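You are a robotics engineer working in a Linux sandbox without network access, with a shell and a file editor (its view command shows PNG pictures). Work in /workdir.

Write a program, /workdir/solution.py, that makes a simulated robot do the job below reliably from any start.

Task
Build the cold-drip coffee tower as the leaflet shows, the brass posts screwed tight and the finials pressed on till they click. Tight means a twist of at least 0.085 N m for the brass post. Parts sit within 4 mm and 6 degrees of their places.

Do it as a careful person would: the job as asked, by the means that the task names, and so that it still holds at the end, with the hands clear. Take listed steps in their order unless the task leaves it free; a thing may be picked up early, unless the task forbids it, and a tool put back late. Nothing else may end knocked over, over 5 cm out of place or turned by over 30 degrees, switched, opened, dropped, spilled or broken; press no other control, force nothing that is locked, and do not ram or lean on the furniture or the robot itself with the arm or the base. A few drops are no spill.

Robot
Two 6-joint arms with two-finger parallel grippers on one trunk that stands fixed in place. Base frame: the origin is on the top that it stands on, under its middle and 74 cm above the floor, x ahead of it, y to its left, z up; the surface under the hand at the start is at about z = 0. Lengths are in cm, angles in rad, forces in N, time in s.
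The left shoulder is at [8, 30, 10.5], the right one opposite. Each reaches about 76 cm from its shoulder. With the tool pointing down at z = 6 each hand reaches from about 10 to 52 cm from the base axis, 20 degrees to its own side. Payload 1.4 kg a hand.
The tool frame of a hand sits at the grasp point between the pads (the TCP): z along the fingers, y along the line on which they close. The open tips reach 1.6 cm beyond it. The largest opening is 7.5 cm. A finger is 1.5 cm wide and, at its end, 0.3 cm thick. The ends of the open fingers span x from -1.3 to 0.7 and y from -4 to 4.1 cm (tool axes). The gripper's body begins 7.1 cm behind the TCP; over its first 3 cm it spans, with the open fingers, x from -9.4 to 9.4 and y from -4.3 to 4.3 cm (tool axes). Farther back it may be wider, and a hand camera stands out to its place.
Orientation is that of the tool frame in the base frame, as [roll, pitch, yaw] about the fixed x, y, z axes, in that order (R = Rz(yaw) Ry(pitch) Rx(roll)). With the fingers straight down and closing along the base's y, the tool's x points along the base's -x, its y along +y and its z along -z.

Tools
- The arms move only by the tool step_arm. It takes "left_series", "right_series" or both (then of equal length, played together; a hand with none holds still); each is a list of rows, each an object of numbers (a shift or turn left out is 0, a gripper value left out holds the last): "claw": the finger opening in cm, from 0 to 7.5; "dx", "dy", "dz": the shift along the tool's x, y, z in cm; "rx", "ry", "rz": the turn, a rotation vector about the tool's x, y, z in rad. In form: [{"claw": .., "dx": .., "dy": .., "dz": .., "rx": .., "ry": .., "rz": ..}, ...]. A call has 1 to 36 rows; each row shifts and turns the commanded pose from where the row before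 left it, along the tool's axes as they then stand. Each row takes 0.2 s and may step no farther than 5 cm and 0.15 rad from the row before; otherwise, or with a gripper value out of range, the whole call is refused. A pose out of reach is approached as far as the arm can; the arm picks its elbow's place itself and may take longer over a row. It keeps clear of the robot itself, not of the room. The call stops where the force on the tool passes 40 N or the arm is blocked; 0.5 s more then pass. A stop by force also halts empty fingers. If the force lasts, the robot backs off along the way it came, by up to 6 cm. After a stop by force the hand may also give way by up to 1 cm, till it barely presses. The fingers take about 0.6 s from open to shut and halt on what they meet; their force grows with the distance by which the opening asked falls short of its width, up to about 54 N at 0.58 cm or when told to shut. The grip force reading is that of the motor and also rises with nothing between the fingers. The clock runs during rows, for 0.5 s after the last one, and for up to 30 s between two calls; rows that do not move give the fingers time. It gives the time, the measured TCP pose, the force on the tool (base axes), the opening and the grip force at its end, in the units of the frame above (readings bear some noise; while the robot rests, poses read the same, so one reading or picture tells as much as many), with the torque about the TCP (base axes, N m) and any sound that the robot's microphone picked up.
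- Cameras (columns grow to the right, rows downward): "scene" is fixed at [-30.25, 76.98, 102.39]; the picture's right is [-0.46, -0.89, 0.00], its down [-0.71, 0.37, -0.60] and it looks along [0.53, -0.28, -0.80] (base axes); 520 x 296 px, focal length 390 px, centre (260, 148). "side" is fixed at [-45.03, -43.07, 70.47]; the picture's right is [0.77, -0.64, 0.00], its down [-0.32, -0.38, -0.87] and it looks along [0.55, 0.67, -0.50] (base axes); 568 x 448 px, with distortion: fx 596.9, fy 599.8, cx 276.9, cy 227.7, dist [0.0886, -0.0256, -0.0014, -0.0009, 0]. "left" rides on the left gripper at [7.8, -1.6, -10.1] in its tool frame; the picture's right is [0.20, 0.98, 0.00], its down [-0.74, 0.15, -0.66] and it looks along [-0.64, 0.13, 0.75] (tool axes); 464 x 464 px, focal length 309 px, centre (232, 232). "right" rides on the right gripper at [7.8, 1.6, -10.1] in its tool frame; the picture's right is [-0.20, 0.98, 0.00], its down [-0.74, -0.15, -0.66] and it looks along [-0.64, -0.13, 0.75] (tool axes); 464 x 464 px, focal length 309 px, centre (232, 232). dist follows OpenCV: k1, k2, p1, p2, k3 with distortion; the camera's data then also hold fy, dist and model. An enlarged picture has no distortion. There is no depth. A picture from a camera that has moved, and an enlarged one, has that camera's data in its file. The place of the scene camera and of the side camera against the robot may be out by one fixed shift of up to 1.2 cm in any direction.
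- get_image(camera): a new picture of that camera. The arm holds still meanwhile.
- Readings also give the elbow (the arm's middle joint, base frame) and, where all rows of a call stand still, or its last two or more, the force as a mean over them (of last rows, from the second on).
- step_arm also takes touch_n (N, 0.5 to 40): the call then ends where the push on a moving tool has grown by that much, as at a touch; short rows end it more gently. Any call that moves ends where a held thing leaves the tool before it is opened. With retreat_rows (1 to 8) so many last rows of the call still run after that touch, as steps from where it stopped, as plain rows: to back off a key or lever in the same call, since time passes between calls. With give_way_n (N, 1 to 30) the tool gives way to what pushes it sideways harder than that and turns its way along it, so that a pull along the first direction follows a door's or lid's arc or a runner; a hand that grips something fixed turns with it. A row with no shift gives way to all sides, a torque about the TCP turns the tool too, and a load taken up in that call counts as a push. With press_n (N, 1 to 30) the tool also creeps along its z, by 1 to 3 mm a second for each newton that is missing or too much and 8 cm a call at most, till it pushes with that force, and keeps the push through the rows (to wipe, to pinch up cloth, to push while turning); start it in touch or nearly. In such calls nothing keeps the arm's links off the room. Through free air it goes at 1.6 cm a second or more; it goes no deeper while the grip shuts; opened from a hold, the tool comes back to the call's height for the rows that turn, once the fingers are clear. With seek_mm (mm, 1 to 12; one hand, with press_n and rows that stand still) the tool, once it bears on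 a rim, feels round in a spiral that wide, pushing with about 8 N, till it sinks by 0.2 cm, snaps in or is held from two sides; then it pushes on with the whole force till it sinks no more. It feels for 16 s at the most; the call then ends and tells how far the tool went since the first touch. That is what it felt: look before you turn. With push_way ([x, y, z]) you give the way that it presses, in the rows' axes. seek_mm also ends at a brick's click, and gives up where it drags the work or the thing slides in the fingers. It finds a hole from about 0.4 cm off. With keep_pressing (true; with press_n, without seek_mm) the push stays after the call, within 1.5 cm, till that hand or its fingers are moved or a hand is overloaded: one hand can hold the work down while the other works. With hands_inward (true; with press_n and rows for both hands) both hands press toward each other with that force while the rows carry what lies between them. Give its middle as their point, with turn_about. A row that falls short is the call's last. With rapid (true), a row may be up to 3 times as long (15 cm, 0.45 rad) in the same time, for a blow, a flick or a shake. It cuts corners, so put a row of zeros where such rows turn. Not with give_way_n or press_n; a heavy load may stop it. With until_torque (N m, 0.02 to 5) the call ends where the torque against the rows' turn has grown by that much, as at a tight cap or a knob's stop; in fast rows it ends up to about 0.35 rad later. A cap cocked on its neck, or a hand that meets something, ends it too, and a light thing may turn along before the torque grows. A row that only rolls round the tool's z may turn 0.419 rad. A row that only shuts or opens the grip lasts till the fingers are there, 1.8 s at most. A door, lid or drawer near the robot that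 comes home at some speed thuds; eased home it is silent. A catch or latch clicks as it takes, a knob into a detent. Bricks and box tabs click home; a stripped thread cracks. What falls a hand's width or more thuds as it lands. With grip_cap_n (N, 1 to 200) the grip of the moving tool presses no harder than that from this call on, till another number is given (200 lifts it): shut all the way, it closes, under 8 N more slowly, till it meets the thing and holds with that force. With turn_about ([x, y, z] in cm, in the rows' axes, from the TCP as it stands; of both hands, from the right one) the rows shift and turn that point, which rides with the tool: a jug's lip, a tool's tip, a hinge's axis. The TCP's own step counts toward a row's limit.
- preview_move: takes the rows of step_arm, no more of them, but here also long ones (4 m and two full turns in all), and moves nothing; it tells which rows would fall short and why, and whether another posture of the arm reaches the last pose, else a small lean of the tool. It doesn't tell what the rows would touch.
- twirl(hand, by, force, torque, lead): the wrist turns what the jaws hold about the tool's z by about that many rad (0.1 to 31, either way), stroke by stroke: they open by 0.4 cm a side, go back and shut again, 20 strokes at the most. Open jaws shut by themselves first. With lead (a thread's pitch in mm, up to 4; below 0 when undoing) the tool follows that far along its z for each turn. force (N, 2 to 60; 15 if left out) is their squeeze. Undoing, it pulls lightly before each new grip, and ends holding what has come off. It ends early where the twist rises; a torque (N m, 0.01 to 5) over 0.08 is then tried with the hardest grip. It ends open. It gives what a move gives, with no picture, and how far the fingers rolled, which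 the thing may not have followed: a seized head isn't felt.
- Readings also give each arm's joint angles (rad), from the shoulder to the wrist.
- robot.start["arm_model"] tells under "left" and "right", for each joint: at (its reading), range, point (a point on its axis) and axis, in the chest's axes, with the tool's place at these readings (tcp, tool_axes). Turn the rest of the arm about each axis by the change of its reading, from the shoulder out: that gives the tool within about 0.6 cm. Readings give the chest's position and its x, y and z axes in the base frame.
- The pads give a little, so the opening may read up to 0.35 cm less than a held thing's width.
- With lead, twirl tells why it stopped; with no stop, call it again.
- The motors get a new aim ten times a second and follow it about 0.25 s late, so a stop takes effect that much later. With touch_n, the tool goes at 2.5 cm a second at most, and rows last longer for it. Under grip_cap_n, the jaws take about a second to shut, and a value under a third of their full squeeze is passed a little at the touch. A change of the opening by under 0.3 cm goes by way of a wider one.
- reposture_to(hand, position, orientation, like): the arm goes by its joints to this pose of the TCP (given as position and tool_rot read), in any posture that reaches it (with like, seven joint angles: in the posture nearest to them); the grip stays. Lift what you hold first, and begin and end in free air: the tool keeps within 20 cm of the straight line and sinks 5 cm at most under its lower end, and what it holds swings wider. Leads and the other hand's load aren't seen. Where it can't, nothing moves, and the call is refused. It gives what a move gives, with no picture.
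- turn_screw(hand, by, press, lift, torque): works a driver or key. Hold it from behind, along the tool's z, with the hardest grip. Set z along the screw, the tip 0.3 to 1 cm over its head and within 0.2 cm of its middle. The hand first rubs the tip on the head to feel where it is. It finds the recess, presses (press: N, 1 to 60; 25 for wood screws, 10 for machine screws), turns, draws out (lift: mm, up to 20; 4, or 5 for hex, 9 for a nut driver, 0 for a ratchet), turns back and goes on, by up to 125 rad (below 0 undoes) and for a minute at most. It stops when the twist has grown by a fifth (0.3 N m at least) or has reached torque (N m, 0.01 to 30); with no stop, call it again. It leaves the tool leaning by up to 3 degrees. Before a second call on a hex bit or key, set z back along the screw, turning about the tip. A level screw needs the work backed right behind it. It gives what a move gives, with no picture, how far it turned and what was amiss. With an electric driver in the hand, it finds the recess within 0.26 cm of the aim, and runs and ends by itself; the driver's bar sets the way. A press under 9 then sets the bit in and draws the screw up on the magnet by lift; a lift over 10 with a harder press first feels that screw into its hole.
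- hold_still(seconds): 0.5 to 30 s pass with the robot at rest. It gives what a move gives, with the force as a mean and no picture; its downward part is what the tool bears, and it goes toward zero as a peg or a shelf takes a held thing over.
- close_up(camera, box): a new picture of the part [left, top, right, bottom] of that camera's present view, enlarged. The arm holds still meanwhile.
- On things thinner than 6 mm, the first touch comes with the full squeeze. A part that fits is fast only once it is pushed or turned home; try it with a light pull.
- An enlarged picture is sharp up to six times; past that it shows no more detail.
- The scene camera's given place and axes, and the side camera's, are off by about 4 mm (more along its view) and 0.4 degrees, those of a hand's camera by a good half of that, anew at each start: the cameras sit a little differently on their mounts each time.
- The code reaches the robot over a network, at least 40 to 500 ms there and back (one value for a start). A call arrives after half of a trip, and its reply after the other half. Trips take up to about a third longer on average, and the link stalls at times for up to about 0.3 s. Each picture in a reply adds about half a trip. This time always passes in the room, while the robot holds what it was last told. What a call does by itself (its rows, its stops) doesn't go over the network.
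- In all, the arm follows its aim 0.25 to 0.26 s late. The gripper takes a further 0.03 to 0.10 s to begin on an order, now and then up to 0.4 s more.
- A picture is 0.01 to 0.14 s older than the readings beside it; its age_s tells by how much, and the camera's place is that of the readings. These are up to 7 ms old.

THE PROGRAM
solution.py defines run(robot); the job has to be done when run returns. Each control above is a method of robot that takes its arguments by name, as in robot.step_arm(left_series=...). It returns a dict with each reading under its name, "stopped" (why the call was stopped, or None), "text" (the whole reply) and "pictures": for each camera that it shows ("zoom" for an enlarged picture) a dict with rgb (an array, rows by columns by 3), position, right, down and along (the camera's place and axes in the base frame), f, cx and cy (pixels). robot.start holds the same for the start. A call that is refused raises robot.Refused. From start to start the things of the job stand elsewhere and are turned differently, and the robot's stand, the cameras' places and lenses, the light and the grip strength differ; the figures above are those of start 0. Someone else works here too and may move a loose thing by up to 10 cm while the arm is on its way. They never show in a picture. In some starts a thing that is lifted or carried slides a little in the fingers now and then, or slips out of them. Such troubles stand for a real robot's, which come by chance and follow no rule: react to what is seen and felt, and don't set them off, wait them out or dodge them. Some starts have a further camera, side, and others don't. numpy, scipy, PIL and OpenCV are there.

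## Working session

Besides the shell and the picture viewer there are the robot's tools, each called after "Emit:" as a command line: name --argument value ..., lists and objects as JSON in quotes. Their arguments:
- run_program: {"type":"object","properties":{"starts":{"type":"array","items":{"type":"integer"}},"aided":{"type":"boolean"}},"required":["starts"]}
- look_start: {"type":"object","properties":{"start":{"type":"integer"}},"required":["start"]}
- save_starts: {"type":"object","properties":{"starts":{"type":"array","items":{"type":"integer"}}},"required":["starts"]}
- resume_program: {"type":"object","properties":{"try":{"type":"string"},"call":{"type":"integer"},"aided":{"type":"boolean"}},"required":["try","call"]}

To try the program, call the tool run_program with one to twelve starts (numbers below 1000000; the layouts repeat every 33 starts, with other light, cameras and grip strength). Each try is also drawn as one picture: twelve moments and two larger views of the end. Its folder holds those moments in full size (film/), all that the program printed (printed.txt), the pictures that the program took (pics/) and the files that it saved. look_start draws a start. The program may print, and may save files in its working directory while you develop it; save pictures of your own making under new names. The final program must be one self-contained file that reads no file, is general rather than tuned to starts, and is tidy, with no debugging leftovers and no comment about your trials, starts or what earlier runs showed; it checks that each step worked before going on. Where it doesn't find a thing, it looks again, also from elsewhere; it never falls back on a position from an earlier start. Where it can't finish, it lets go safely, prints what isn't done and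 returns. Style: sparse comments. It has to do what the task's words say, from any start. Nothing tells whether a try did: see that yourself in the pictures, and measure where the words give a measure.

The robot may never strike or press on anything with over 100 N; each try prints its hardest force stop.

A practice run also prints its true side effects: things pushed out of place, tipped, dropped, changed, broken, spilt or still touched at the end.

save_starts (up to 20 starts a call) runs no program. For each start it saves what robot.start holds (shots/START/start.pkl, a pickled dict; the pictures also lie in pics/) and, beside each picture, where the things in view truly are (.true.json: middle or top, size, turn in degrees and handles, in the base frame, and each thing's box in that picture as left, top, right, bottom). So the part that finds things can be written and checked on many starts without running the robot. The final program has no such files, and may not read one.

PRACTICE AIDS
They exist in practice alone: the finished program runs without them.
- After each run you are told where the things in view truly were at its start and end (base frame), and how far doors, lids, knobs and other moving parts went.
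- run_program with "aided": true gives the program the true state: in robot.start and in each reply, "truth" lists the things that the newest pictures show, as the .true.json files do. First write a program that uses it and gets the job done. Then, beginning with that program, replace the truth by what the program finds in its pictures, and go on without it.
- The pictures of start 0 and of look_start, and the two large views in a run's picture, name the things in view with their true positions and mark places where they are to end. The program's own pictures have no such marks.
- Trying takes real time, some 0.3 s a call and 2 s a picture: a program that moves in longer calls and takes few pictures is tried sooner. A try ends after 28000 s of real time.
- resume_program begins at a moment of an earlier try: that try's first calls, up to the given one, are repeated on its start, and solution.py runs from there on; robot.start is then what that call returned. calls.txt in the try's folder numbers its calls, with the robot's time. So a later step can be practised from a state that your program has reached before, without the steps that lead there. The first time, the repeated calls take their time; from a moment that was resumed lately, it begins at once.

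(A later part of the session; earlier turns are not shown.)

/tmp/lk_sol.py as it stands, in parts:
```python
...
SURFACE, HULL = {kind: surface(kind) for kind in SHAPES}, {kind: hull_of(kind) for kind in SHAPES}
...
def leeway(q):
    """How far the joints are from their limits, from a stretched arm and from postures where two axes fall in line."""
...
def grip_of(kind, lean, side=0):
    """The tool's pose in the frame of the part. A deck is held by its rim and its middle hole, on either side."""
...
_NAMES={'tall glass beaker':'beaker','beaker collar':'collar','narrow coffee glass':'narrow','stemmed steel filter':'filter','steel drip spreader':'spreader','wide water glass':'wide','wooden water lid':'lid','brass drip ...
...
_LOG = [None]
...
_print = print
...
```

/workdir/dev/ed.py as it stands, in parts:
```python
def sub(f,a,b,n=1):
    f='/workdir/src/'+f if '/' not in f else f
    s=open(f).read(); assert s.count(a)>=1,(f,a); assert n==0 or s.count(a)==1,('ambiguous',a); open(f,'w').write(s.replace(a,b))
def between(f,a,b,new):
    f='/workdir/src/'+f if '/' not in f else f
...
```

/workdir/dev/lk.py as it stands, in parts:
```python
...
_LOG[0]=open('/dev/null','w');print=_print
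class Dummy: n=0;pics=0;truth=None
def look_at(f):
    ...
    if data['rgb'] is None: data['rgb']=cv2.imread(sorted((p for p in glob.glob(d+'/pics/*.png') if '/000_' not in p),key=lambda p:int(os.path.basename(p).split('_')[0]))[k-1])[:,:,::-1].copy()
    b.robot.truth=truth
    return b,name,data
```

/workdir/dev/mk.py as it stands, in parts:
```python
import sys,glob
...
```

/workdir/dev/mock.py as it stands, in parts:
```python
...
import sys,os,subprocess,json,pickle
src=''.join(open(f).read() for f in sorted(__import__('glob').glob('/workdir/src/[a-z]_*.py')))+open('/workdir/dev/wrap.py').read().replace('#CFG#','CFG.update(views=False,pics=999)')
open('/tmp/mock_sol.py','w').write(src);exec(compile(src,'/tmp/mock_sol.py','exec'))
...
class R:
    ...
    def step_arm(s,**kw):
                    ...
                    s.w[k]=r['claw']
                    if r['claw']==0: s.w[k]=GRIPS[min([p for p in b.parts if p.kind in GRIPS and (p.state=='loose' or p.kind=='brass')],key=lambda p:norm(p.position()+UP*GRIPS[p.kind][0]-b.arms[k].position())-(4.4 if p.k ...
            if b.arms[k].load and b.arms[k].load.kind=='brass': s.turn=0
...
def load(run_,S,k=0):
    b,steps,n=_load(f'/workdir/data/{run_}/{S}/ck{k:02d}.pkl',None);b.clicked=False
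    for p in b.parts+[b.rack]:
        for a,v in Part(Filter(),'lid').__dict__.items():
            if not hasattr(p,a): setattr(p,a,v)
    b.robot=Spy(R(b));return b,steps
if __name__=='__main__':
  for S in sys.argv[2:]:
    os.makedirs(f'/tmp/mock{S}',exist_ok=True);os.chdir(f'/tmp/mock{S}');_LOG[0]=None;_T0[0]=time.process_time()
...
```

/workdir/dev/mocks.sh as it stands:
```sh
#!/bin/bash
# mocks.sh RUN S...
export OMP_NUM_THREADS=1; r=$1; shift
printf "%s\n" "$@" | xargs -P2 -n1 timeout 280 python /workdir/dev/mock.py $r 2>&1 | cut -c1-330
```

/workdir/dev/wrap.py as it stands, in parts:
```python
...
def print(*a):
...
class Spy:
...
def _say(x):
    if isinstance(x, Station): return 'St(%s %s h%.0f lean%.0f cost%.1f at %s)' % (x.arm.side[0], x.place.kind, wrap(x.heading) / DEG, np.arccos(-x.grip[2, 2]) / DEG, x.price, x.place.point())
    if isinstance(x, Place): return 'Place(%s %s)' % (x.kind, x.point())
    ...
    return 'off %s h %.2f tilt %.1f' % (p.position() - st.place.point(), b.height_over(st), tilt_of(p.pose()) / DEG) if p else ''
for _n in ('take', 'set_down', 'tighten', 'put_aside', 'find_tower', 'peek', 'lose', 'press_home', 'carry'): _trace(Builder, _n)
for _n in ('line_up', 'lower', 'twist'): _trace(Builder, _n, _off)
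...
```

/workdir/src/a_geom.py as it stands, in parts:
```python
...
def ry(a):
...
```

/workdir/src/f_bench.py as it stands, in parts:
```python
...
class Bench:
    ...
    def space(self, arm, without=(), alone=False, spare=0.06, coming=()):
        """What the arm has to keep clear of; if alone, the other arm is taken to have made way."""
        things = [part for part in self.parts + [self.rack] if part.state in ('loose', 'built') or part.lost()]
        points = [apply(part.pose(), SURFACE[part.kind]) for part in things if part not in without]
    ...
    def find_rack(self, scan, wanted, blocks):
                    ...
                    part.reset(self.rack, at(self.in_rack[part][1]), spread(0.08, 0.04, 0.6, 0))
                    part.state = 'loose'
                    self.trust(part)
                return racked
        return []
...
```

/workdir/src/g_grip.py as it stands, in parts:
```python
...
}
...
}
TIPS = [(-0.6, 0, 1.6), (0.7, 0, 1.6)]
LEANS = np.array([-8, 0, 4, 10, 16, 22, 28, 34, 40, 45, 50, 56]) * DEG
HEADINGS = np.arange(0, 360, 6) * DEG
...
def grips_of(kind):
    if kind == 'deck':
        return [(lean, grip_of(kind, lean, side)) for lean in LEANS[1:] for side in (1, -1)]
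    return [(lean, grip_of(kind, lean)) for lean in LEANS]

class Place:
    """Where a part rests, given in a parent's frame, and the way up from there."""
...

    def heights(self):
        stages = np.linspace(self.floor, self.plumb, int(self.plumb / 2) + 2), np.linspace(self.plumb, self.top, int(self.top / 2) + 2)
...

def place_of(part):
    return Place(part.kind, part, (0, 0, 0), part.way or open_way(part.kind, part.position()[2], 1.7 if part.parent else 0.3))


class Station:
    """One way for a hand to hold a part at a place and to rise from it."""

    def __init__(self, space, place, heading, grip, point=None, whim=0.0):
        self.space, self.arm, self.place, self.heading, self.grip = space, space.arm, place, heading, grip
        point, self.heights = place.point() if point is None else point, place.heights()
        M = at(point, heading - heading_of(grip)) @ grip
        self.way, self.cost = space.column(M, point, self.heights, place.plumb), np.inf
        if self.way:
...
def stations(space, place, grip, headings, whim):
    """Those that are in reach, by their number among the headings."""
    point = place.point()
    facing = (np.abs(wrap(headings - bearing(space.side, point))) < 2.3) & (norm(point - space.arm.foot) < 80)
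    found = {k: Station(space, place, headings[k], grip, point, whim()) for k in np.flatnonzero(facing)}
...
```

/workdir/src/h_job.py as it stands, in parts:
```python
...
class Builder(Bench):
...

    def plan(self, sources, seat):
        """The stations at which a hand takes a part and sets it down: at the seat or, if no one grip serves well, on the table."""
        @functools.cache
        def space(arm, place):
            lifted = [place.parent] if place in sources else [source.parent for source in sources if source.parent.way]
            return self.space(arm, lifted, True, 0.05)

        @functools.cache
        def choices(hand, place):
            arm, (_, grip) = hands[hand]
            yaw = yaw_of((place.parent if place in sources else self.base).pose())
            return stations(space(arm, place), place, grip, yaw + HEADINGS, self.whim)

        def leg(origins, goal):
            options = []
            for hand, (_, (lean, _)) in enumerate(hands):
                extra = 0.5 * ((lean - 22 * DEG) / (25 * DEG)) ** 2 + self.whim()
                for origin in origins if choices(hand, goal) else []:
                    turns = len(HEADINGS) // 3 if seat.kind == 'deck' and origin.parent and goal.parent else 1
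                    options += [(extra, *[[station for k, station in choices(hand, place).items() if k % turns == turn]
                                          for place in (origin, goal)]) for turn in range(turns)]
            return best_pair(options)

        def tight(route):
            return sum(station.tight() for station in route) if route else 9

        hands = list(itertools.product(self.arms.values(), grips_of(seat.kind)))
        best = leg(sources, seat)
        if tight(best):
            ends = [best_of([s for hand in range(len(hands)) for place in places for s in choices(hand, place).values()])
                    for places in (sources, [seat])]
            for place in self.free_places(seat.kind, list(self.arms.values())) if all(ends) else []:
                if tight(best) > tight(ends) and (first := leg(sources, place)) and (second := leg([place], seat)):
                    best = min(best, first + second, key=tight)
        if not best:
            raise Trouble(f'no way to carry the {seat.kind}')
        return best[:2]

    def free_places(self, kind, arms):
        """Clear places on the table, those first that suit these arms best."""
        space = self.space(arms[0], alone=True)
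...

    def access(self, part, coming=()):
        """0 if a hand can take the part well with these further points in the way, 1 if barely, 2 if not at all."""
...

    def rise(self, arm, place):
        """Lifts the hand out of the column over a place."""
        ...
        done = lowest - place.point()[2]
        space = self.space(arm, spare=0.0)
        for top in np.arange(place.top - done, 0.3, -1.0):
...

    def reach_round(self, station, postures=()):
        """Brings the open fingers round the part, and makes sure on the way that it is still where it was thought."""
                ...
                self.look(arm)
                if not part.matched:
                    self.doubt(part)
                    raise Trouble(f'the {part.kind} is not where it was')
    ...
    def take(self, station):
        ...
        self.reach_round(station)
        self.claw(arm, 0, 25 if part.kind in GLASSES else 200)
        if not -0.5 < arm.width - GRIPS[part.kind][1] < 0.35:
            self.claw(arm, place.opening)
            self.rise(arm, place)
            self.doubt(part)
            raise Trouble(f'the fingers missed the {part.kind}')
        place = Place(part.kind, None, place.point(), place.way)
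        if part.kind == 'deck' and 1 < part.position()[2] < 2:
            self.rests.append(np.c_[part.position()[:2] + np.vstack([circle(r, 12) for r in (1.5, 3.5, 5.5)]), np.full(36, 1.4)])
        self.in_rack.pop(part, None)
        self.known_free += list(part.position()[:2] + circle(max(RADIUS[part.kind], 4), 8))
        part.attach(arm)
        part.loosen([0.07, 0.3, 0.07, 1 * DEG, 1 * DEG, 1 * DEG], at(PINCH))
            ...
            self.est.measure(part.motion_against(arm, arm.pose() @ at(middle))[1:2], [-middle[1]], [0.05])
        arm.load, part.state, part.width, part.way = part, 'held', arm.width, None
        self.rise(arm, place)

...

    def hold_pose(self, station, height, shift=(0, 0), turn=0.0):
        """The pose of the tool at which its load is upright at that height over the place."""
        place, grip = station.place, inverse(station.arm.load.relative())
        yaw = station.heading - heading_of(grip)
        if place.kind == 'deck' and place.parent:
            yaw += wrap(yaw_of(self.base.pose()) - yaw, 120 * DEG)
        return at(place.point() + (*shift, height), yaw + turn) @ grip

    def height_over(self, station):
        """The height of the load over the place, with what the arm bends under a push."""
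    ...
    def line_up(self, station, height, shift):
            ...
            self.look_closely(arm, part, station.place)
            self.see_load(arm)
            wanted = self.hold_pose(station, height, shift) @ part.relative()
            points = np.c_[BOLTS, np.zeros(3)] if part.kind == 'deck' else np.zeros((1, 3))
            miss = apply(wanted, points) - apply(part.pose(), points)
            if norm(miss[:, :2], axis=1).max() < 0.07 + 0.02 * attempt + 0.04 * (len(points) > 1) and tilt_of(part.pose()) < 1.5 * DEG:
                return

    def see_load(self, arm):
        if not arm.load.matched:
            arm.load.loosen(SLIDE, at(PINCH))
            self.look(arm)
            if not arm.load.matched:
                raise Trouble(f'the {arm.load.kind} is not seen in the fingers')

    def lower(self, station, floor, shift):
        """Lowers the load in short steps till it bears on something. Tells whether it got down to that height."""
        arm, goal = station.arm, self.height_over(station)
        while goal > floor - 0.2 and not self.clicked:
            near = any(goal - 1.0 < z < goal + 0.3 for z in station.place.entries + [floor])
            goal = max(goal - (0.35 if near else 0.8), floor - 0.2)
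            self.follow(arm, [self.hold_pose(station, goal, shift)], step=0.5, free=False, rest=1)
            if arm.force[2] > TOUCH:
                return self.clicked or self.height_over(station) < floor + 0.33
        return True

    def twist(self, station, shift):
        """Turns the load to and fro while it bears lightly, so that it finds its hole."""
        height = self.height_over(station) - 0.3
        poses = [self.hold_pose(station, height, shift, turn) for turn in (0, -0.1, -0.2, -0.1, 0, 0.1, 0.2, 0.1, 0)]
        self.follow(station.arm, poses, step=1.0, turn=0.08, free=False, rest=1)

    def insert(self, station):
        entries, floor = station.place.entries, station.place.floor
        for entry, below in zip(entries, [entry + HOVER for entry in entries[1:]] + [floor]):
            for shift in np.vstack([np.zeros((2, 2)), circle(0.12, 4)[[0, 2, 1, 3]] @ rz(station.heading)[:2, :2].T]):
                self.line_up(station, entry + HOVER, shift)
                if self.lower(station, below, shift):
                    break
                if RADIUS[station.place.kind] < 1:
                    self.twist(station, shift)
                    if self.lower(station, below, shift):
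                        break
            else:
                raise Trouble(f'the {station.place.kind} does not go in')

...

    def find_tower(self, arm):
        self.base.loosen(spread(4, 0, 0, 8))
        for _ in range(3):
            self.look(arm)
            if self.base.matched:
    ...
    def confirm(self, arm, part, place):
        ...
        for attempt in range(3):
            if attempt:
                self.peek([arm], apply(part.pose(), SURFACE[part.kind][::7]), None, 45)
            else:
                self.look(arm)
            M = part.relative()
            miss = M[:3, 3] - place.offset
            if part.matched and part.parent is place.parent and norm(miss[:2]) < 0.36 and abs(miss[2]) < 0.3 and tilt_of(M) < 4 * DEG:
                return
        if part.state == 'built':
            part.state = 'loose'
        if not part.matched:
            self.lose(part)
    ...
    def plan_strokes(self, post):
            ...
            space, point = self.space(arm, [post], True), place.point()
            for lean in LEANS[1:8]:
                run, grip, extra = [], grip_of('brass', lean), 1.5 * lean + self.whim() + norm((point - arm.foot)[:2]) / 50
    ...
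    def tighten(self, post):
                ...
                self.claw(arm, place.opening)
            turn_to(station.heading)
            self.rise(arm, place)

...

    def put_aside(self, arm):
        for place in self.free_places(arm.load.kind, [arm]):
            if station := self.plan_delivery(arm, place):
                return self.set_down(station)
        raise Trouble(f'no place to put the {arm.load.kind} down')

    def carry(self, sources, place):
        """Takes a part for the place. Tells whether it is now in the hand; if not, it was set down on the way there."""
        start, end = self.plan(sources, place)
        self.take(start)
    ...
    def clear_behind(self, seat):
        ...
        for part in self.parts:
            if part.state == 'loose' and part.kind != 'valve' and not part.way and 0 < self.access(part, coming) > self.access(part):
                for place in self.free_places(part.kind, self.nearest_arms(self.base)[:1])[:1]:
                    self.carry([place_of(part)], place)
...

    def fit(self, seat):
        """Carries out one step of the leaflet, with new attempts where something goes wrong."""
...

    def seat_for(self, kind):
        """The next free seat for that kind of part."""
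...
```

```bash
cd /workdir && cat > /tmp/e2.py <<'E'
exec(open('/workdir/dev/ed.py').read())
sub('f_bench.py',"if part.state in ('loose', 'built') or part.lost()]","if part.state in ('loose', 'built') or part.lost() and not part.handled]")
sub('f_bench.py','''                    part.state = 'loose'
                    self.trust(part)
''','''                    part.state, part.ray = 'loose', unit(part.middle() - scan.picture.camera.position())
                    if len(racked) > 2:
                        self.trust(part)
''')
# ---- grips
sub('g_grip.py','''TIPS = [''','''# how far from its bottom a lying part is held
WAISTS = {'brass': 6.2, 'black': 6.2, 'valve': 8.25, 'finial': 1.2, 'filter': 3.15, 'beaker': 4.6, 'narrow': 4.2, 'wide': 4.5}
TIPS = [''')
sub('g_grip.py','LEANS = np.array([-8, 0,','LEANS = np.array([-32, -24, -16, -8, 0,')
sub('g_grip.py','for lean in LEANS[1:] for side','for lean in LEANS[LEANS >= 0] for side')
between('g_grip.py','class Place:','    def heights','''def lying_grips(kind):
    """The grips on a part that lies with its top ahead of the hand or behind it."""
    grips = []
    for lean, tilt in itertools.product(np.array([-44, -34, -20, 0, 20, 32, 42, 50]) * DEG, (LYING[kind], -LYING[kind])):
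        rest, M = frame(ry(tilt), UP * lift_of(kind, abs(tilt))), hand_pose((0, 0, 0), 0, lean)
        x, _, z = apply(rest, UP * WAISTS[kind])
        if -85 * DEG < lean + tilt < 125 * DEG:
            grips.append((lean, inverse(rest) @ at((x - apply(M, PINCH)[0], 0, max(0.4 * z, z - 1.2) - apply(M, TIPS)[:, 2].min())) @ M))
    return grips


def levelled(grip):
    return frame(rz(-heading_of(grip))) @ grip


class Place:
    """Where a part rests, given in a parent's frame, and the way up from there. A lying part's top points to yaw."""

    def __init__(self, kind, parent, offset, way=None, tilt=0.0, yaw=None):
        self.kind, self.parent, self.offset, self.tilt, self.yaw = kind, parent, np.array(offset, float), tilt, yaw
        self.entries, self.floor, self.top, gap = self.way = way or SEATS[kind]
        self.opening, self.plumb, self.lift = min(GRIPS[kind][1] + gap, OPEN), self.entries[0] + HOVER + 0.1, lift_of(kind, tilt)

    def point(self):
        M = self.parent.pose() if self.parent else np.eye(4)
        mouth = apply(M, self.offset + UP * (0 if self.tilt else self.entries[-1]))
        return np.r_[mouth[:2], max(apply(M, self.offset)[2], self.lift)]

    def headings(self, grip, wanted):
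        return wanted if self.yaw is None else np.array([self.yaw + np.pi * (levelled(grip)[0, 2] < 0)])

    def holding(self, point, heading, grip):
        """The pose of the tool that holds the part at that point."""
        grip = levelled(grip)
        return frame(rz(heading) @ ry(np.copysign(self.tilt, grip[0, 2])), point) @ grip

''')
between('g_grip.py','def place_of(part):','class Station','''def place_of(part):
    M = part.pose()
    if lies(M):
        return Place(part.kind, part, (0, 0, 0), open_way(part.kind, 0, 0.3), tilt_of(M), np.arctan2(M[1, 2], M[0, 2]))
    depth = 1.7 if RADIUS[part.kind] < 1 and M[2, 3] > 0.5 else 0.3
    return Place(part.kind, part, (0, 0, 0), part.way or open_way(part.kind, M[2, 3], depth))


''')
sub('g_grip.py','''        self.space, self.arm, self.place, self.heading, self.grip = space, space.arm, place, heading, grip
        point, self.heights = place.point() if point is None else point, place.heights()
        M = at(point, heading - heading_of(grip)) @ grip
''','''        self.space, self.arm, self.place, self.grip, self.heights = space, space.arm, place, grip, place.heights()
        self.heading, self.point = place.headings(grip, [heading])[0], place.point() if point is None else point
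        point, M = self.point, place.holding(self.point, self.heading, grip)
''')
sub('g_grip.py','''    point = place.point()
    facing =''','''    point, headings = place.point(), place.headings(grip, headings)
    facing =''')
# ---- job
between('h_job.py','    def plan(self','    def access','''    def plan(self, sources, seat):
        """The stations at which a hand takes a part and sets it down: at the seat or, if no one grip serves well, on the table."""
        @functools.cache
        def space(arm, place):
            lifted = [place.parent] if place in sources else [source.parent for source in sources if source.parent.way or fallen]
            return self.space(arm, lifted, True, 0.05)

        @functools.cache
        def choices(hand, place):
            arm, (_, grip) = hands[hand]
            yaw = yaw_of((place.parent if place in sources else self.base).pose())
            return stations(space(arm, place), place, grip, yaw + HEADINGS, self.whim)

        def leg(origins, goal):
            options = []
            for hand, (_, (lean, _)) in enumerate(hands):
                extra = 0.5 * ((lean - 22 * DEG) / (25 * DEG)) ** 2 + self.whim()
                for origin in [origin for origin in origins if (fallen or choices(hand, goal)) and choices(hand, origin)]:
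                    turns = len(HEADINGS) // 3 if seat.kind == 'deck' and origin.parent and goal.parent else 1
                    options += [(extra, *[[station for k, station in choices(hand, place).items() if k % turns == turn]
                                          for place in (origin, goal)]) for turn in range(turns)]
            return best_pair(options)

        def tight(route):
            return sum(station.tight() for station in route) if route else 9

        def upright():
            best = leg(sources, seat)
            if tight(best) and not (best and seat.kind == 'valve'):
                ends = [best_of([s for hand in range(len(hands)) for place in places for s in choices(hand, place).values()])
                        for places in (sources, [seat])]
                for place in self.free_places(seat.kind, arms) if all(ends) else []:
                    if tight(best) > tight(ends) and (first := leg(sources, place)) and (second := leg([place], seat)):
                        best = min(best, first + second, key=tight)
            return best

        def raising():
            goals = [seat] if seat.kind == 'valve' else self.standing_places(seat.kind, arms, 6)
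            for goal in goals:
                if route := leg(sources, goal):
                    return route
            for place in self.lying_places(seat.kind, arms):
                if (route := leg(sources, place)) and any(leg([place], goal) for goal in goals):
                    return route
            return None

        arms, fallen = self.nearest_arms(sources[0].parent), sources[0].tilt > 0
        hands = list(itertools.product(arms, lying_grips(seat.kind) if fallen else grips_of(seat.kind)))
        route = raising() if fallen else upright()
        if not route:
            raise Trouble(f'no way to carry the {seat.kind}')
        return route[:2]

    def free_spots(self, radius, arms):
        """Spots of the table that are clear within that radius, those first that suit these arms best."""
        space = self.space(arms[0], alone=True)
        spots = SPOTS[REACHED] * [1, 1, 0]
        room = np.array([(norm((space.points - spot)[:, :2], axis=1) - space.radii)[space.points[:, 2] < 20].min() for spot in spots])
        inside = (spots[:, :2] @ space.fence[:, :2].T + space.fence[:, 2]).max(1) < 2 - radius
        cost = sum(((norm((spots - arm.foot)[:, :2], axis=1) - 30) / 12) ** 2 for arm in arms) - np.minimum(room - radius, 7) / 2
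        return [spots[k] for k in np.argsort(cost) if inside[k] and room[k] > radius + 2][:14]

    def free_places(self, kind, arms, tilt=0.0):
        return [Place(kind, None, spot, open_way(kind, 0, 0.3), tilt) for spot in self.free_spots(RADIUS[kind], arms)]

    def standing_places(self, kind, arms, count):
        """Where a part can be stood up. A squat one rights itself from a tilt."""
        tilts = np.array([0, 12, 25, 35] if kind == 'filter' else [0, 12, 25] if kind == 'finial' else [0]) * DEG
        return [place for tilt in tilts for arm in arms for place in self.free_places(kind, [arm], tilt)[:count]]

    def lying_places(self, kind, arms):
        spots = [spot for arm in arms for spot in self.free_spots(max(HEIGHT[kind] / 2, RADIUS[kind]), [arm])[:6]]
        return [Place(kind, None, spot - rz(yaw) @ (HEIGHT[kind] / 2, 0, 0), open_way(kind, 0, 0.3), LYING[kind], yaw)
                for spot in spots for yaw in HEADINGS[::5]]

''')
between('h_job.py','    def rise(self','        space = self.space(arm, spare=0.0)','''    def rise(self, station):
        """Lifts the hand out of the column over a place."""
        arm, place = station.arm, station.place
        done = place.floor + (arm.pose() - station.poses[0])[2, 3]
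        pivot = station.point + UP * done
''')
between('h_job.py','    def reach_round(','        self.claw(arm, 0, 25','''    def reach_round(self, planned, postures=()):
        """Brings the open fingers round the part, and makes sure on the way that it is still where it was thought."""
        arm, kind, part = planned.arm, planned.place.kind, planned.place.parent
        over = apply(part.pose(), SURFACE[kind])[:, 2].max() - apply(planned.poses[0], TIPS)[:, 2].min() + 1.0
        height = planned.place.top + 0.1
        self.approach(planned, postures)
        try:
            for stop in [over, -1] if planned.place.top > over + 2.5 else [-1]:
                self.look(arm)
                if not part.matched:
                    self.doubt(part)
                    raise Trouble(f'the {kind} is not where it was')
                place = place_of(part) if planned.place.tilt else planned.place
                station = Station(self.space(arm, [part], spare=0.015), place, planned.heading, planned.grip)
                if (part.kind != kind or part.fallen() != (planned.place.tilt > 0) or norm(station.point - planned.point) > 1.5
                        or station.rooms.min() < -0.1):
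                    raise Trouble(f'the {kind} has to be taken in another way')
                poses = [station.pose_at(h) for h in [h for h in station.heights[::-1] if stop < h < height] + [stop] * (stop > 0)]
                self.follow(arm, poses, step=1.8, rest=1)
                if norm((arm.pose() - poses[-1])[:3, 3]) > 0.3:
                    self.follow(arm, poses[-1:], rest=1)
                height = stop
        except Trouble:
            self.rise(planned)
            raise

    def take(self, station):
        arm, place, part = station.arm, station.place, station.place.parent
        self.reach_round(station)
''')
sub('h_job.py','''            self.rise(arm, place)
            self.doubt(part)
            raise Trouble(f'the fingers missed the {part.kind}')
        place = Place(part.kind, None, place.point(), place.way)
        if part.kind == 'deck' and 1 < part.position()[2] < 2:''','''            self.rise(station)
            self.doubt(part)
            raise Trouble(f'the fingers missed the {part.kind}')
        if part.kind == 'deck' and 1 < part.position()[2] < 2:''')
sub('h_job.py','''        self.known_free += list(part.position()[:2] + circle(max(RADIUS[part.kind], 4), 8))
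''','')
sub('h_job.py','''part.width, part.way = part, 'held', arm.width, None
        self.rise(arm, place)''','''part.width, part.way, part.handled = part, 'held', arm.width, None, True
        self.rise(station)''')
between('h_job.py','    def hold_pose','    def height_over','''    def hold_pose(self, station, height, shift=(0, 0), turn=0.0):
        """The pose of the tool at which its load is at that height over the place."""
        place, grip, heading = station.place, inverse(station.arm.load.relative()), station.heading
        if place.kind == 'deck' and place.parent:
            heading += wrap(yaw_of(self.base.pose()) - heading + heading_of(grip), 120 * DEG)
        return place.holding(place.point() + (*shift, height), heading + turn, grip)

''')
sub('h_job.py','''            miss = apply(wanted, points) - apply(part.pose(), points)
            if norm(miss[:, :2], axis=1).max() < 0.07 + 0.02 * attempt + 0.04 * (len(points) > 1) and tilt_of(part.pose()) < 1.5 * DEG:
''','''            miss = norm((apply(wanted, points) - apply(part.pose(), points))[:, :2], axis=1).max()
            allowed = 0.07 + 0.02 * attempt + 0.04 * (len(points) > 1) if station.place.parent else 0.4
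            if miss < allowed and tilt_of(inverse(wanted) @ part.pose()) < 1.5 * DEG:
''')
sub('h_job.py','''                if self.lower(station, below, shift):
                    break
                if RADIUS[station.place.kind] < 1:
                    self.twist(station, shift)
                    if self.lower(station, below, shift):
                        break
''','''                if self.lower(station, below, shift):
                    break
                if RADIUS[station.place.kind] < 1:
                    self.twist(station, shift)
                    if self.lower(station, below, shift):
                        break
                self.look(station.arm)
''')
between('h_job.py','        self.see_load(arm)\n        station = Station(','    def find_tower','''        self.see_load(arm)
        station = Station(self.space(arm, spare=0.01), place, station.heading, inverse(part.relative()))
        if station.rooms.min() < -0.1 or place.parent and self.holds_badly(arm):
            raise Trouble(f'the {part.kind} has to be set down in another way')
        self.clicked = False
        try:
            self.bring_down(station)
        except Trouble:
            if not (self.clicked and arm.load):
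                self.rise(station)
                raise
        M = part.pose()
        self.claw(arm, place.opening)
        arm.load, part.state = None, 'loose'
        if place.parent:
            self.base.loosen(spread(0.03, 0, 0, 0.2))
            part.way = place.way
            self.suppose_seated(part, place)
        elif lies(M):
            part.reset(None, frame(M[:3, :3], station.point), spread(1, 0.05, 0.5, 6))
        else:
            part.reset(None, at(place.offset, yaw_of(M)), spread(0.2 + place.tilt, 0.03, 0.3, 1.5))
        part.trusted = part.pose()
        self.rise(station)
        return part

    def holds_badly(self, arm):
        """Tells whether the load has slid so far that it is better taken anew."""
        return apply(inverse(arm.load.relative()), PINCH)[2] > GRIPS[arm.load.kind][0] + 2.1 and arm.load.kind != 'valve'

    def suppose_seated(self, part, place):
        part.reset(place.parent, at(place.offset, yaw_of(inverse(place.parent.pose()) @ part.pose())), spread(0.15, 0.35, 2.5, 1))

''')
between('h_job.py','''            if attempt:
                self.peek([arm], apply(part.pose()''','        if not part.matched:\n            self.lose','''            if attempt:
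                self.suppose_seated(part, place)
                self.peek([arm], apply(part.pose(), SURFACE[part.kind][::7]), None, 45)
            else:
                self.look(arm)
            M = part.relative()
            miss = M[:3, 3] - place.offset
            if part.matched and norm(miss[:2]) < 0.36 and -0.5 < miss[2] < 0.33 and tilt_of(M) < 4 * DEG:
                return
        part.state = 'loose'
''')
sub('h_job.py','for lean in LEANS[1:8]:','for lean in LEANS[(LEANS >= 0) & (LEANS < 0.6)]:')
sub('h_job.py','''            turn_to(station.heading)
            self.rise(arm, place)''','''            turn_to(station.heading)
            self.rise(station)''')
between('h_job.py','    def put_aside','    def carry','''    def put_aside(self, arm):
        kind = arm.load.kind
        standing_up, laid_down = self.standing_places(kind, [arm], 14), self.lying_places(kind, [arm]) if kind in LYING else []
        for place in laid_down + standing_up if kind == 'valve' else standing_up + laid_down:
            if station := self.plan_delivery(arm, place):
                return self.set_down(station)
        raise Trouble(f'no place to put the {kind} down')

''')
sub('h_job.py',"""            if part.state == 'loose' and part.kind != 'valve' and not part.way and 0 < self.access(part, coming) > self.access(part):
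""","""            movable = part.state == 'loose' and part.kind != 'valve' and not part.way and not part.fallen()
            if movable and 0 < self.access(part, coming) > self.access(part):
""")
between('h_job.py','        for _ in range(3):\n            self.search(lambda: not any','        raise Trouble(f\'no way to carry','''        for _ in range(5):
            self.search(lambda: not any(part.lost() and part.kind == seat.kind for part in self.parts), 10)
            if not self.search(lambda: self.loose(seat.kind)):
                raise Trouble(f'the {seat.kind} is not found')
            parts = self.loose(seat.kind)
            parts = [part for part in parts if part.way] or [part for part in parts if part.fallen()][:1] or parts
            if self.carry([place_of(part) for part in parts], seat):
                return
''')
between('h_job.py','    def fit(self, seat):','    def seat_for','''    def bring(self, seat):
        """Sets a part of the right kind on the seat. Returns it and the arm that did it."""
        if self.holder() and self.holder().load.kind != seat.kind:
            self.put_aside(self.holder())
        if not self.holder():
            if self.setbacks < 4:
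                self.clear_behind(seat)
            self.fetch(seat)
        arm = self.holder()
        station = self.plan_delivery(arm, seat)
        if not station or self.holds_badly(arm) or self.setbacks % 4 == 3 and seat.kind != 'valve':
            self.put_aside(arm)
            raise Trouble(f'the {seat.kind} has to be taken anew')
        part = self.set_down(station)
        part.state = 'built'
        return part, arm

    def fit(self, seat):
        """Carries out one step of the leaflet, with new attempts where something goes wrong."""
        self.setbacks, part = 0, None
        while True:
            try:
                if not part or part.state != 'built':
                    part, arm = self.bring(seat)
                if part.kind != 'finial' and part.turned < 6:
                    self.confirm(arm, part, seat)
                if part.kind != 'brass':
                    return self.settle(part, seat, 0.1)
                arm = self.tighten(part)
                part.reset(self.base, at(seat.offset - UP * THREAD), spread(0.02, 0.05, 0.4, 0))
                self.base.loosen(spread(0.1, 0, 0, 1))
                return self.look(arm)
            except Trouble as trouble:
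                self.setbacks += 1
                if self.setbacks > 11:
                    raise
                print(f'{trouble}; trying again')

''')
sub('/workdir/dev/wrap.py',"""np.arccos(-x.grip[2, 2]) / DEG, x.price, x.place.point())""","""np.arctan2(levelled(x.grip)[0, 2], -x.grip[2, 2]) / DEG, x.price, x.point) + (' tilt%.0f' % (x.place.tilt / DEG) if x.place.tilt else '')""")
sub('/workdir/dev/wrap.py',"""'peek', 'lose', 'press_home', 'carry')""","""'peek', 'lose', 'press_home', 'carry')""")
E
python /tmp/e2.py && sed -i 's/^class Dummy/def _fill(b):\n    for p in b.parts+[b.rack]:\n        if not hasattr(p,"ray"):\n            p.ray,p.handled=None,False;p.trusted=p.pose() if p.ever_seen else None\n            if p.ever_seen and p.state!="held": b.known_free+=list(p.position()[:2]+circle(max(RADIUS[p.kind],4),8))\n            if p is b.rack and p.ever_seen: p.state="loose"\nclass Dummy/; s/    b.robot.truth=truth/    b.robot.truth=truth;_fill(b)/' dev/lk.py && python - <<'E'
s=open('/workdir/dev/mock.py').read()
a=s.index("    for p in b.parts+[b.rack]:");e=s.index("    b.robot=Spy(R(b))")
s=s[:a]+'''    for p in b.parts+[b.rack]:
        if not hasattr(p,"ray"):
            p.ray,p.handled=None,False;p.trusted=p.pose() if p.ever_seen else None
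            if p.ever_seen: b.known_free+=list(p.position()[:2]+circle(max(RADIUS[p.kind],4),8))
            if p is b.rack and p.ever_seen: p.state="loose"
'''+s[e:]
s=s.replace("key=lambda p:norm(p.position()+UP*GRIPS[p.kind][0]-b.arms[k].position())","key=lambda p:norm(apply(p.pose(),UP*GRIPS[p.kind][0])-b.arms[k].position())")
open('/workdir/dev/mock.py','w').write(s)
E
python dev/mk.py && dev/mocks.sh 023 13 16 15 14
```

```text
2413 lines
13 left ['beaker'] calls 159 t 341.6 cpu 10 takes 4 ["TypeError: can't multiply sequence by non-int of type 'numpy.bool'"]
16 left ['beaker'] calls 183 t 367.8 cpu 14 takes 4 ["TypeError: can't multiply sequence by non-int of type 'numpy.bool'"]
15 left ['beaker'] calls 168 t 347.1 cpu 10 takes 4 ["TypeError: can't multiply sequence by non-int of type 'numpy.bool'"]
14 left ['beaker'] calls 160 t 344.5 cpu 10 takes 4 ["TypeError: can't multiply sequence by non-int of type 'numpy.bool'"]
```

```bash
cd /workdir && grep -n "stop > 0" src/h_job.py && grep -n "def bring(self\|def standing_places\|def lying_grips\|def verify" src/*.py && tail -5 /tmp/mock13/log.txt | cut -c1-220
```

```text
157:                poses = [station.pose_at(h) for h in [h for h in station.heights[::-1] if stop < h < height] + [stop] * (stop > 0)]
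src/f_bench.py:508:    def verify(self, part):
src/g_grip.py:38:def lying_grips(kind):
src/h_job.py:93:    def standing_places(self, kind, arms, count):
src/h_job.py:445:    def bring(self, seat):
  File "/tmp/mock_sol.py", line 1895, in reach_round
    poses = [station.pose_at(h) for h in [h for h in station.heights[::-1] if stop < h < height] + [stop] * (stop > 0)]
                                                                                                   ~~~~~~~^~~~~~~~~~~~
TypeError: can't multiply sequence by non-int of type 'numpy.bool'
```

```bash
cd /workdir && cat > /tmp/e3.py <<'E'
exec(open('/workdir/dev/ed.py').read())
sub('h_job.py','''                poses = [station.pose_at(h) for h in [h for h in station.heights[::-1] if stop < h < height] + [stop] * (stop > 0)]
''','''                poses = [station.pose_at(h) for h in [*station.heights[::-1], stop] if max(stop, 0) <= h < height]
''')
E
python /tmp/e3.py && python dev/mk.py && dev/mocks.sh 023 13 16 15 14
```

```text
2413 lines
13 left [] calls 536 t 798.4 cpu 33 takes 21 []
16 left ['filter'] calls 285 t 494.7 cpu 46 takes 8 ['## no way to carry the filter; trying again']
15 left [] calls 529 t 792.3 cpu 36 takes 20 []
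14 left [] calls 527 t 801.7 cpu 38 takes 20 []
```

```bash
cd /workdir && export OMP_NUM_THREADS=1 && cat > /tmp/t2.py <<'E'
import sys;sys.argv=['x']
exec(open('/workdir/dev/mock.py').read().split("if __name__")[0])
_LOG[0]=open('/dev/null','w')
b,steps=load('023','16',7)
for p in b.parts: _print(p.kind,p.state,p.position())
f=b.loose('filter')[0];place=place_of(f)
for arm in b.arms.values():
    sp=b.space(arm,[f],True,0.05)
    for lean,grip in grips_of('filter'):
        st=stations(sp,place,grip,HEADINGS,float)
        if st:
            s=max(st.values(),key=lambda s:s.rooms.min())
            _print(arm.side,'%.0f'%(lean/DEG),len(st),'h%.0f'%(wrap(s.heading)/DEG),s.rooms,sp.rooms(s.way[0][1],place.opening))
E
python /tmp/t2.py; grep -o '"name": "stemmed[^}]*' -h runs/023_start16/pics/*.true.json 2>/dev/null | head -2; ls runs/023_start16 | head -30
```

```text
base built [36.54  7.03 -0.02]
deck loose [43.76 43.16  1.39]
deck built [36.62  6.95 11.67]
collar built [36.58  7.1   7.85]
lid loose [25.74 -7.53 -0.05]
beaker built [36.63  7.08  1.23]
narrow built [36.58  6.95 11.07]
wide loose [  4.87 -15.58   0.03]
spreader loose [ 53.7  -30.29  -0.04]
filter loose [ 14.49 -33.41   0.02]
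finial loose [15.42 19.15  0.  ]
finial loose [43.23 -5.61 -0.01]
finial loose [37.59 -4.57  0.  ]
brass built [33.79 11.82  2.43]
brass built [33.8   2.24  2.45]
brass built [42.07  7.04  2.43]
black loose [24.82 20.67  0.81]
black loose [25.19 26.19  0.8 ]
black loose [25.55 31.63  0.82]
valve loose [28.84 37.96  1.1 ]
left 45 6 h-96 [-2.72] [-2.72  8.08  2.87]
left 50 12 h-114 [-2.39] [-2.39  7.72  2.85]
left 56 14 h-120 [-2.] [-2.    8.33  1.31]
right -8 8 h-36 [-2.61] [-2.61 -2.08  2.87]
right 0 11 h-48 [-1.19] [-0.84 -1.19  2.87]
right 4 12 h-54 [-0.43] [ 0.06 -0.43  2.87]
right 10 14 h-54 [-0.12] [-0.12  1.22  2.87]
right 16 14 h-54 [-1.03] [-1.03  2.03  2.87]
calls.txt
ck00.pkl
ck01.pkl
ck02.pkl
ck03.pkl
ck04.pkl
ck05.pkl
ck06.pkl
ck07.pkl
film
film.png
log.txt
looks
moves.pkl
pics
printed.txt
solution.py
views
```

```bash
cd /workdir && cat my/m.py; ls shots | head -40 | tr '\n' ' '; ls shots/16 shots/16/pics; python - <<'E'
import cv2,glob,numpy as np
ims=[]
for s in (16,13,20,3,7,27):
    f=glob.glob(f'/workdir/shots/{s}/pics/*scene.png')[0];ims.append(cv2.imread(f))
ims=[cv2.resize(i,(520,296)) for i in ims]
cv2.imwrite('/tmp/a.png',np.vstack([np.hstack(ims[:3]),np.hstack(ims[3:])]))
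E
```

```text
import sys,glob,cv2,numpy as np
# usage: m.py out cols size files...
out,cols,size=sys.argv[1],int(sys.argv[2]),int(sys.argv[3]);fs=sys.argv[4:]
rows=(len(fs)+cols-1)//cols
ims=[]
for f in fs:
    im=cv2.imread(f);s=size/im.shape[1]
    im=cv2.resize(im,None,fx=s,fy=s,interpolation=cv2.INTER_AREA if s<1 else cv2.INTER_CUBIC)
    cv2.putText(im,f.split('/')[-1][:-4],(3,14),0,0.5,(0,255,255),1);ims.append(im)
h=max(i.shape[0] for i in ims)
M=np.zeros((rows*h,cols*size,3),np.uint8)
for j,im in enumerate(ims): M[j//cols*h:j//cols*h+im.shape[0],j%cols*size:j%cols*size+im.shape[1]]=im[:,:size]
cv2.imwrite(out,M)
0 1 11 12 13 14 15 16 17 18 19 2 20 21 22 23 24 25 26 27 28 29 3 30 31 32 4 43 5 6 7 8 9 shots/16:
pics
start.pkl

shots/16/pics:
000_left.json
000_left.png
000_left.true.json
000_right.json
000_right.png
000_right.true.json
000_scene.json
000_scene.png
000_scene.true.json
000_side.json
000_side.png
000_side.true.json
```

View /tmp/a.png

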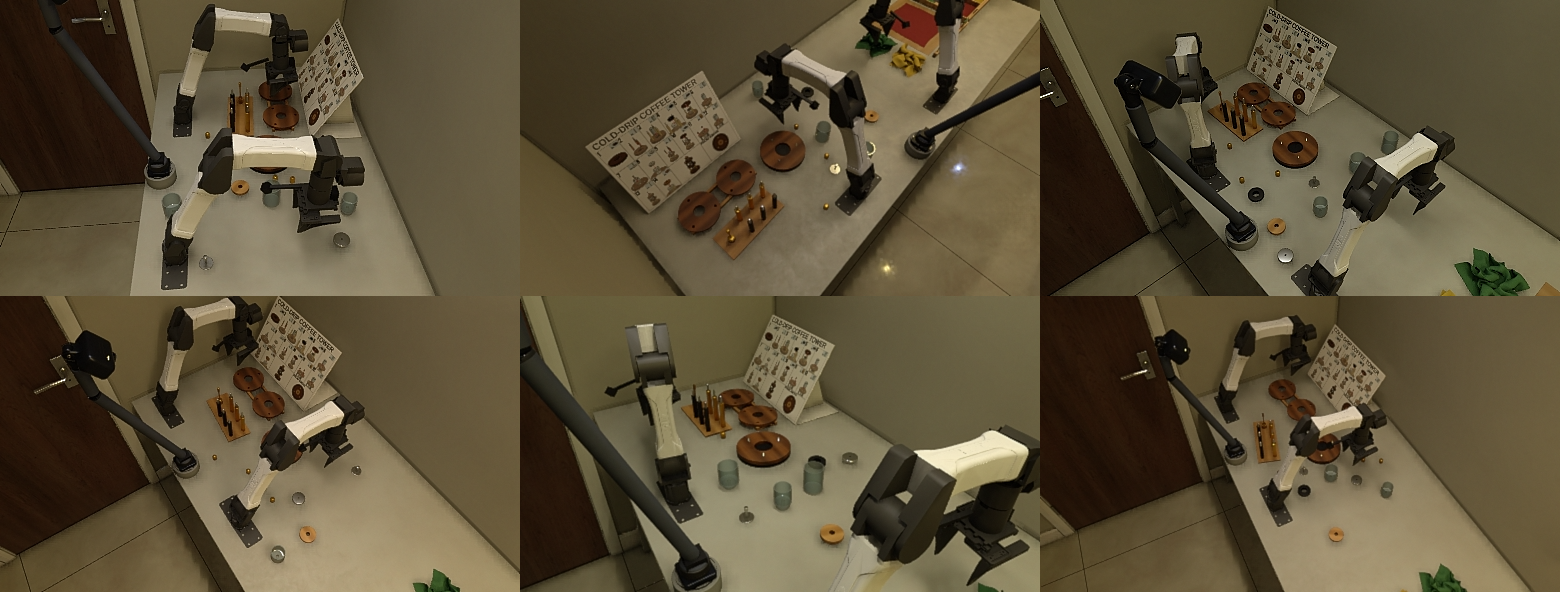

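```bash
cd /workdir && export OMP_NUM_THREADS=1 && cat > /tmp/t2.py <<'E'
import sys;sys.argv=['x']
exec(open('/workdir/dev/mock.py').read().split("if __name__")[0])
_LOG[0]=open('/dev/null','w')
b,steps=load('023','16',7)
f=b.loose('filter')[0];place=place_of(f)
arm=b.arms['right']
for spare in (0.05,):
  for extra in (3,8):
    sp=b.space(arm,[f],True,spare);sp.fence=sp.fence-[0,0,extra]
    for lean,grip in grips_of('filter'):
        st=stations(sp,place,grip,HEADINGS,float)
        if st:
            s=max(st.values(),key=lambda s:s.rooms.min())
            _print(extra,'%.0f'%(lean/DEG),len(st),'h%.0f'%(wrap(s.heading)/DEG),s.rooms,sp.rooms(s.way[0][1],place.opening),s.way[0][1],'%.2f'%s.leeway)
import glob,json
ys=[]
for f in glob.glob('/workdir/shots/*/pics/000_scene.true.json'):
    t=json.load(open(f));t=t if isinstance(t,list) else t.get('things',t)
    for o in t:
        if o['name'] in _NAMES and 'centre' in o:
            c=np.array(o['centre']);d=min(norm(c[:2]-foot_of(s)[:2]) for s in SIDES)
            if d<16 or norm(c[:2])<17: ys.append((f.split('/')[3],_NAMES[o['name']],c[:2].round(0).tolist(),round(d,1)))
_print(sorted(ys,key=lambda y:y[3])[:22])
E
python /tmp/t2.py
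```

```text
3 -8 8 h-42 [-1.79] [-1.79  0.09  2.87] [-0.51 -0.41  0.93  1.16 -0.01  0.22] 0.34
3 0 11 h-48 [-0.84] [-0.84  1.81  2.87] [-0.51 -0.59  0.98  1.14 -0.04  0.34] 0.34
3 4 12 h-54 [0.06 0.06 0.06 0.06 0.85 0.82 0.9 ] [0.06 2.57 2.87] [-0.5  -0.68  1.    1.15 -0.07  0.45] 0.27
3 10 14 h-54 [-0.12] [-0.12  4.22  2.87] [-0.41 -0.8   1.03  1.16 -0.13  0.52] 0.19
3 16 14 h-54 [-1.03] [-1.03  5.03  2.87] [-0.3  -0.92  1.06  1.17 -0.21  0.63] 0.11
8 -8 8 h-42 [-1.79] [-1.79  5.09  2.87] [-0.51 -0.41  0.93  1.16 -0.01  0.22] 0.34
8 0 11 h-48 [-0.84] [-0.84  6.81  2.87] [-0.51 -0.59  0.98  1.14 -0.04  0.34] 0.34
8 4 12 h-54 [0.06 0.06 0.06 0.06 0.85 0.82 0.9 ] [0.06 7.57 2.87] [-0.5  -0.68  1.    1.15 -0.07  0.45] 0.27
8 10 14 h-54 [-0.12] [-0.12  9.22  2.87] [-0.41 -0.8   1.03  1.16 -0.13  0.52] 0.19
8 16 14 h-54 [-1.03] [-1.03 10.03  2.87] [-0.3  -0.92  1.06  1.17 -0.21  0.63] 0.11
[('16', 'filter', [15.0, -33.0], np.float64(9.2)), ('8', 'filter', [12.0, 22.0], np.float64(10.5)), ('25', 'finial', [15.0, 36.0], np.float64(11.3)), ('7', 'finial', [11.0, 40.0], np.float64(11.3)), ('13', 'filter', [17.0, 29.0], np.float64(11.4)), ('18', 'finial', [12.0, 20.0], np.float64(11.5)), ('21', 'finial', [13.0, -21.0], np.float64(11.8)), ('6', 'filter', [16.0, 38.0], np.float64(12.3)), ('43', 'finial', [15.0, 38.0], np.float64(12.3)), ('22', 'black', [18.0, 33.0], np.float64(12.8)), ('23', 'black', [18.0, 34.0], np.float64(13.0)), ('27', 'collar', [19.0, -30.0], np.float64(13.3)), ('11', 'collar', [19.0, -30.0], np.float64(13.3)), ('18', 'black', [18.0, 35.0], np.float64(13.3)), ('20', 'finial', [13.0, 18.0], np.float64(13.5)), ('5', 'lid', [16.0, -40.0], np.float64(13.6)), ('18', 'collar', [15.0, -20.0], np.float64(13.7)), ('13', 'wide', [13.0, 18.0], np.float64(13.9)), ('14', 'finial',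 [19.0, 25.0], np.float64(14.0)), ('1', 'finial', [15.0, 19.0], np.float64(14.0)), ('21', 'filter', [5.0, -44.0], np.float64(14.2)), ('22', 'collar', [17.0, 21.0], np.float64(14.2))]
```

```bash
cd /workdir && export OMP_NUM_THREADS=1 && cat > /tmp/t2.py <<'E'
import sys;sys.argv=['x']
exec(open('/workdir/dev/mock.py').read().split("if __name__")[0])
_LOG[0]=open('/dev/null','w')
b,steps=load('023','16',7)
f=b.loose('filter')[0];place=place_of(f)
arm=b.arms['right']
sp=b.space(arm,[f],True,0.05);sp.fence=sp.fence-[0,0,10]
_print(sp.stand[:3,3],sp.offsets)
for lean in (0,-16*DEG,16*DEG):
  grip=grip_of('filter',lean)
  for h in np.arange(-150,121,20)*DEG:
    M=place.holding(place.point(),h,grip);q=joints_for('right',sp.to_arm@M)
    _print('%.0f %.0f'%(lean/DEG,h/DEG),q if q is None else (q-sp.offsets,'%.2f'%leeway(q-sp.offsets),sp.rooms(q-sp.offsets,place.opening)))
E
python /tmp/t2.py | sed 's/array//g'
```

```text
[ 0.78 -0.51 -0.23] [-0.01  0.02  0.    0.03  0.04 -0.01]
0 -150 (([-0.86, -0.9 ,  1.07,  1.36, -0.05,  1.76]), '0.05', ([-3.01,  8.61,  2.87]))
0 -130 (([-0.86, -0.82,  1.06,  1.3 , -0.05,  1.41]), '0.12', ([-1.74,  7.4 ,  2.87]))
0 -110 (([-0.81, -0.74,  1.04,  1.24, -0.05,  1.11]), '0.19', ([-1.62,  6.74,  2.87]))
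0 -90 (([-0.73, -0.67,  1.01,  1.2 , -0.05,  0.85]), '0.25', ([-2.18,  6.71,  2.87]))
0 -70 (([-0.63, -0.62,  1.  ,  1.16, -0.05,  0.6 ]), '0.30', ([-0.4 ,  7.35,  2.87]))
0 -50 (([-0.52, -0.59,  0.98,  1.14, -0.04,  0.36]), '0.34', ([-0.58,  8.65,  2.87]))
0 -30 (([-0.4 , -0.57,  0.98,  1.13, -0.04,  0.13]), '0.35', ([-3.38, 10.51,  2.87]))
0 -10 (([-0.28, -0.57,  0.98,  1.13, -0.04, -0.11]), '0.35', ([-5.29, 12.78,  2.87]))
0 10 (([-0.17, -0.59,  0.98,  1.14, -0.04, -0.34]), '0.34', ([-3.68, 15.25,  2.87]))
0 30 (([-0.06, -0.62,  1.  ,  1.17, -0.04, -0.58]), '0.30', ([-1.35, 13.84,  2.87]))
0 50 (([ 0.04, -0.67,  1.02,  1.2 , -0.04, -0.83]), '0.25', ([-2.18, 11.68,  2.87]))
0 70 (([ 0.12, -0.74,  1.04,  1.24, -0.04, -1.1 ]), '0.19', ([-1.61,  9.95,  2.87]))
0 90 (([ 0.18, -0.82,  1.06,  1.3 , -0.03, -1.39]), '0.12', ([-1.79,  8.41,  2.87]))
0 110 (([ 0.17, -0.9 ,  1.07,  1.37, -0.03, -1.74]), '0.04', ([-3.27,  7.81,  2.87]))
-16 -150 (([-1.53, -0.8 ,  1.12,  1.34,  0.19,  1.08]), '0.09', ([-2.73,  3.91,  2.87]))
-16 -130 (([-1.34, -0.63,  1.07,  1.26,  0.17,  0.92]), '0.22', ([-1.84,  1.79,  2.87]))
-16 -110 (([-1.15, -0.49,  1.02,  1.22,  0.14,  0.75]), '0.32', ([-2.28,  1.02,  2.87]))
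-16 -90 (([-0.97, -0.39,  0.96,  1.19,  0.1 ,  0.59]), '0.34', ([-1.31,  0.73,  2.87]))
-16 -70 (([-0.79, -0.31,  0.91,  1.19,  0.07,  0.42]), '0.35', ([0.07, 1.62, 2.87]))
-16 -50 (([-0.61, -0.26,  0.88,  1.18,  0.02,  0.26]), '0.35', ([-0.89,  3.88,  2.87]))
-16 -30 (([-0.43, -0.23,  0.86,  1.18, -0.02,  0.09]), '0.35', ([-3.42,  7.33,  2.87]))
-16 -10 (([-0.25, -0.23,  0.86,  1.18, -0.06, -0.07]), '0.35', ([-4.04, 11.65,  2.87]))
-16 10 (([-0.07, -0.26,  0.88,  1.18, -0.11, -0.24]), '0.35', ([-3.8 , 15.79,  2.87]))
-16 30 (([ 0.11, -0.31,  0.92,  1.19, -0.15, -0.4 ]), '0.35', ([-1.85, 14.04,  2.87]))
-16 50 (([ 0.29, -0.39,  0.96,  1.2 , -0.19, -0.57]), '0.34', ([-1.11, 11.65,  2.87]))
-16 70 (([ 0.47, -0.5 ,  1.02,  1.22, -0.22, -0.73]), '0.32', ([-2.25,  8.57,  2.87]))
-16 90 (([ 0.65, -0.64,  1.07,  1.27, -0.25, -0.9 ]), '0.21', ([-1.96,  4.66,  2.87]))
-16 110 (([ 0.84, -0.8 ,  1.12,  1.35, -0.27, -1.06]), '0.08', ([-3.13,  0.43,  2.87]))
16 -150 (([-0.29, -0.7 ,  1.  ,  1.43, -0.24,  2.35]), '-0.30', ([-2.93, 12.3 ,  2.87]))
16 -130 (([-0.27, -0.74,  1.01,  1.38, -0.3 ,  2.01]), '0.04', ([-1.59, 11.99,  2.87]))
16 -110 (([-0.27, -0.79,  1.02,  1.32, -0.32,  1.66]), '0.14', ([-1.2 , 12.14,  2.87]))
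16 -90 (([-0.27, -0.84,  1.04,  1.26, -0.31,  1.29]), '0.13', ([-1.94, 12.77,  2.87]))
16 -70 (([-0.28, -0.89,  1.05,  1.21, -0.26,  0.92]), '0.12', ([-2.61, 12.  ,  2.87]))
16 -50 (([-0.3 , -0.92,  1.06,  1.16, -0.19,  0.56]), '0.11', ([-0.83, 12.01,  2.87]))
16 -30 (([-0.33, -0.94,  1.06,  1.14, -0.09,  0.19]), '0.11', ([-3.51, 12.57,  2.87]))
16 -10 (([-0.36, -0.94,  1.06,  1.14,  0.01, -0.18]), '0.11', ([-5.16, 12.88,  2.87]))
16 10 (([-0.39, -0.92,  1.06,  1.17,  0.11, -0.54]), '0.11', ([-3.03, 12.75,  2.87]))
16 30 (([-0.41, -0.88,  1.05,  1.21,  0.18, -0.91]), '0.12', ([-2.6 , 11.64,  2.87]))
16 50 (([-0.42, -0.84,  1.03,  1.26,  0.23, -1.28]), '0.13', ([-1.79,  8.82,  2.87]))
16 70 (([-0.42, -0.78,  1.02,  1.33,  0.24, -1.64]), '0.14', ([-1.19,  7.09,  2.87]))
16 90 (([-0.42, -0.74,  1.01,  1.38,  0.21, -2.  ]), '0.06', ([-1.62,  6.52,  2.87]))
16 110 (([-0.4 , -0.7 ,  1.  ,  1.43,  0.16, -2.34]), '-0.28', ([-3.01,  6.56,  2.87]))
```

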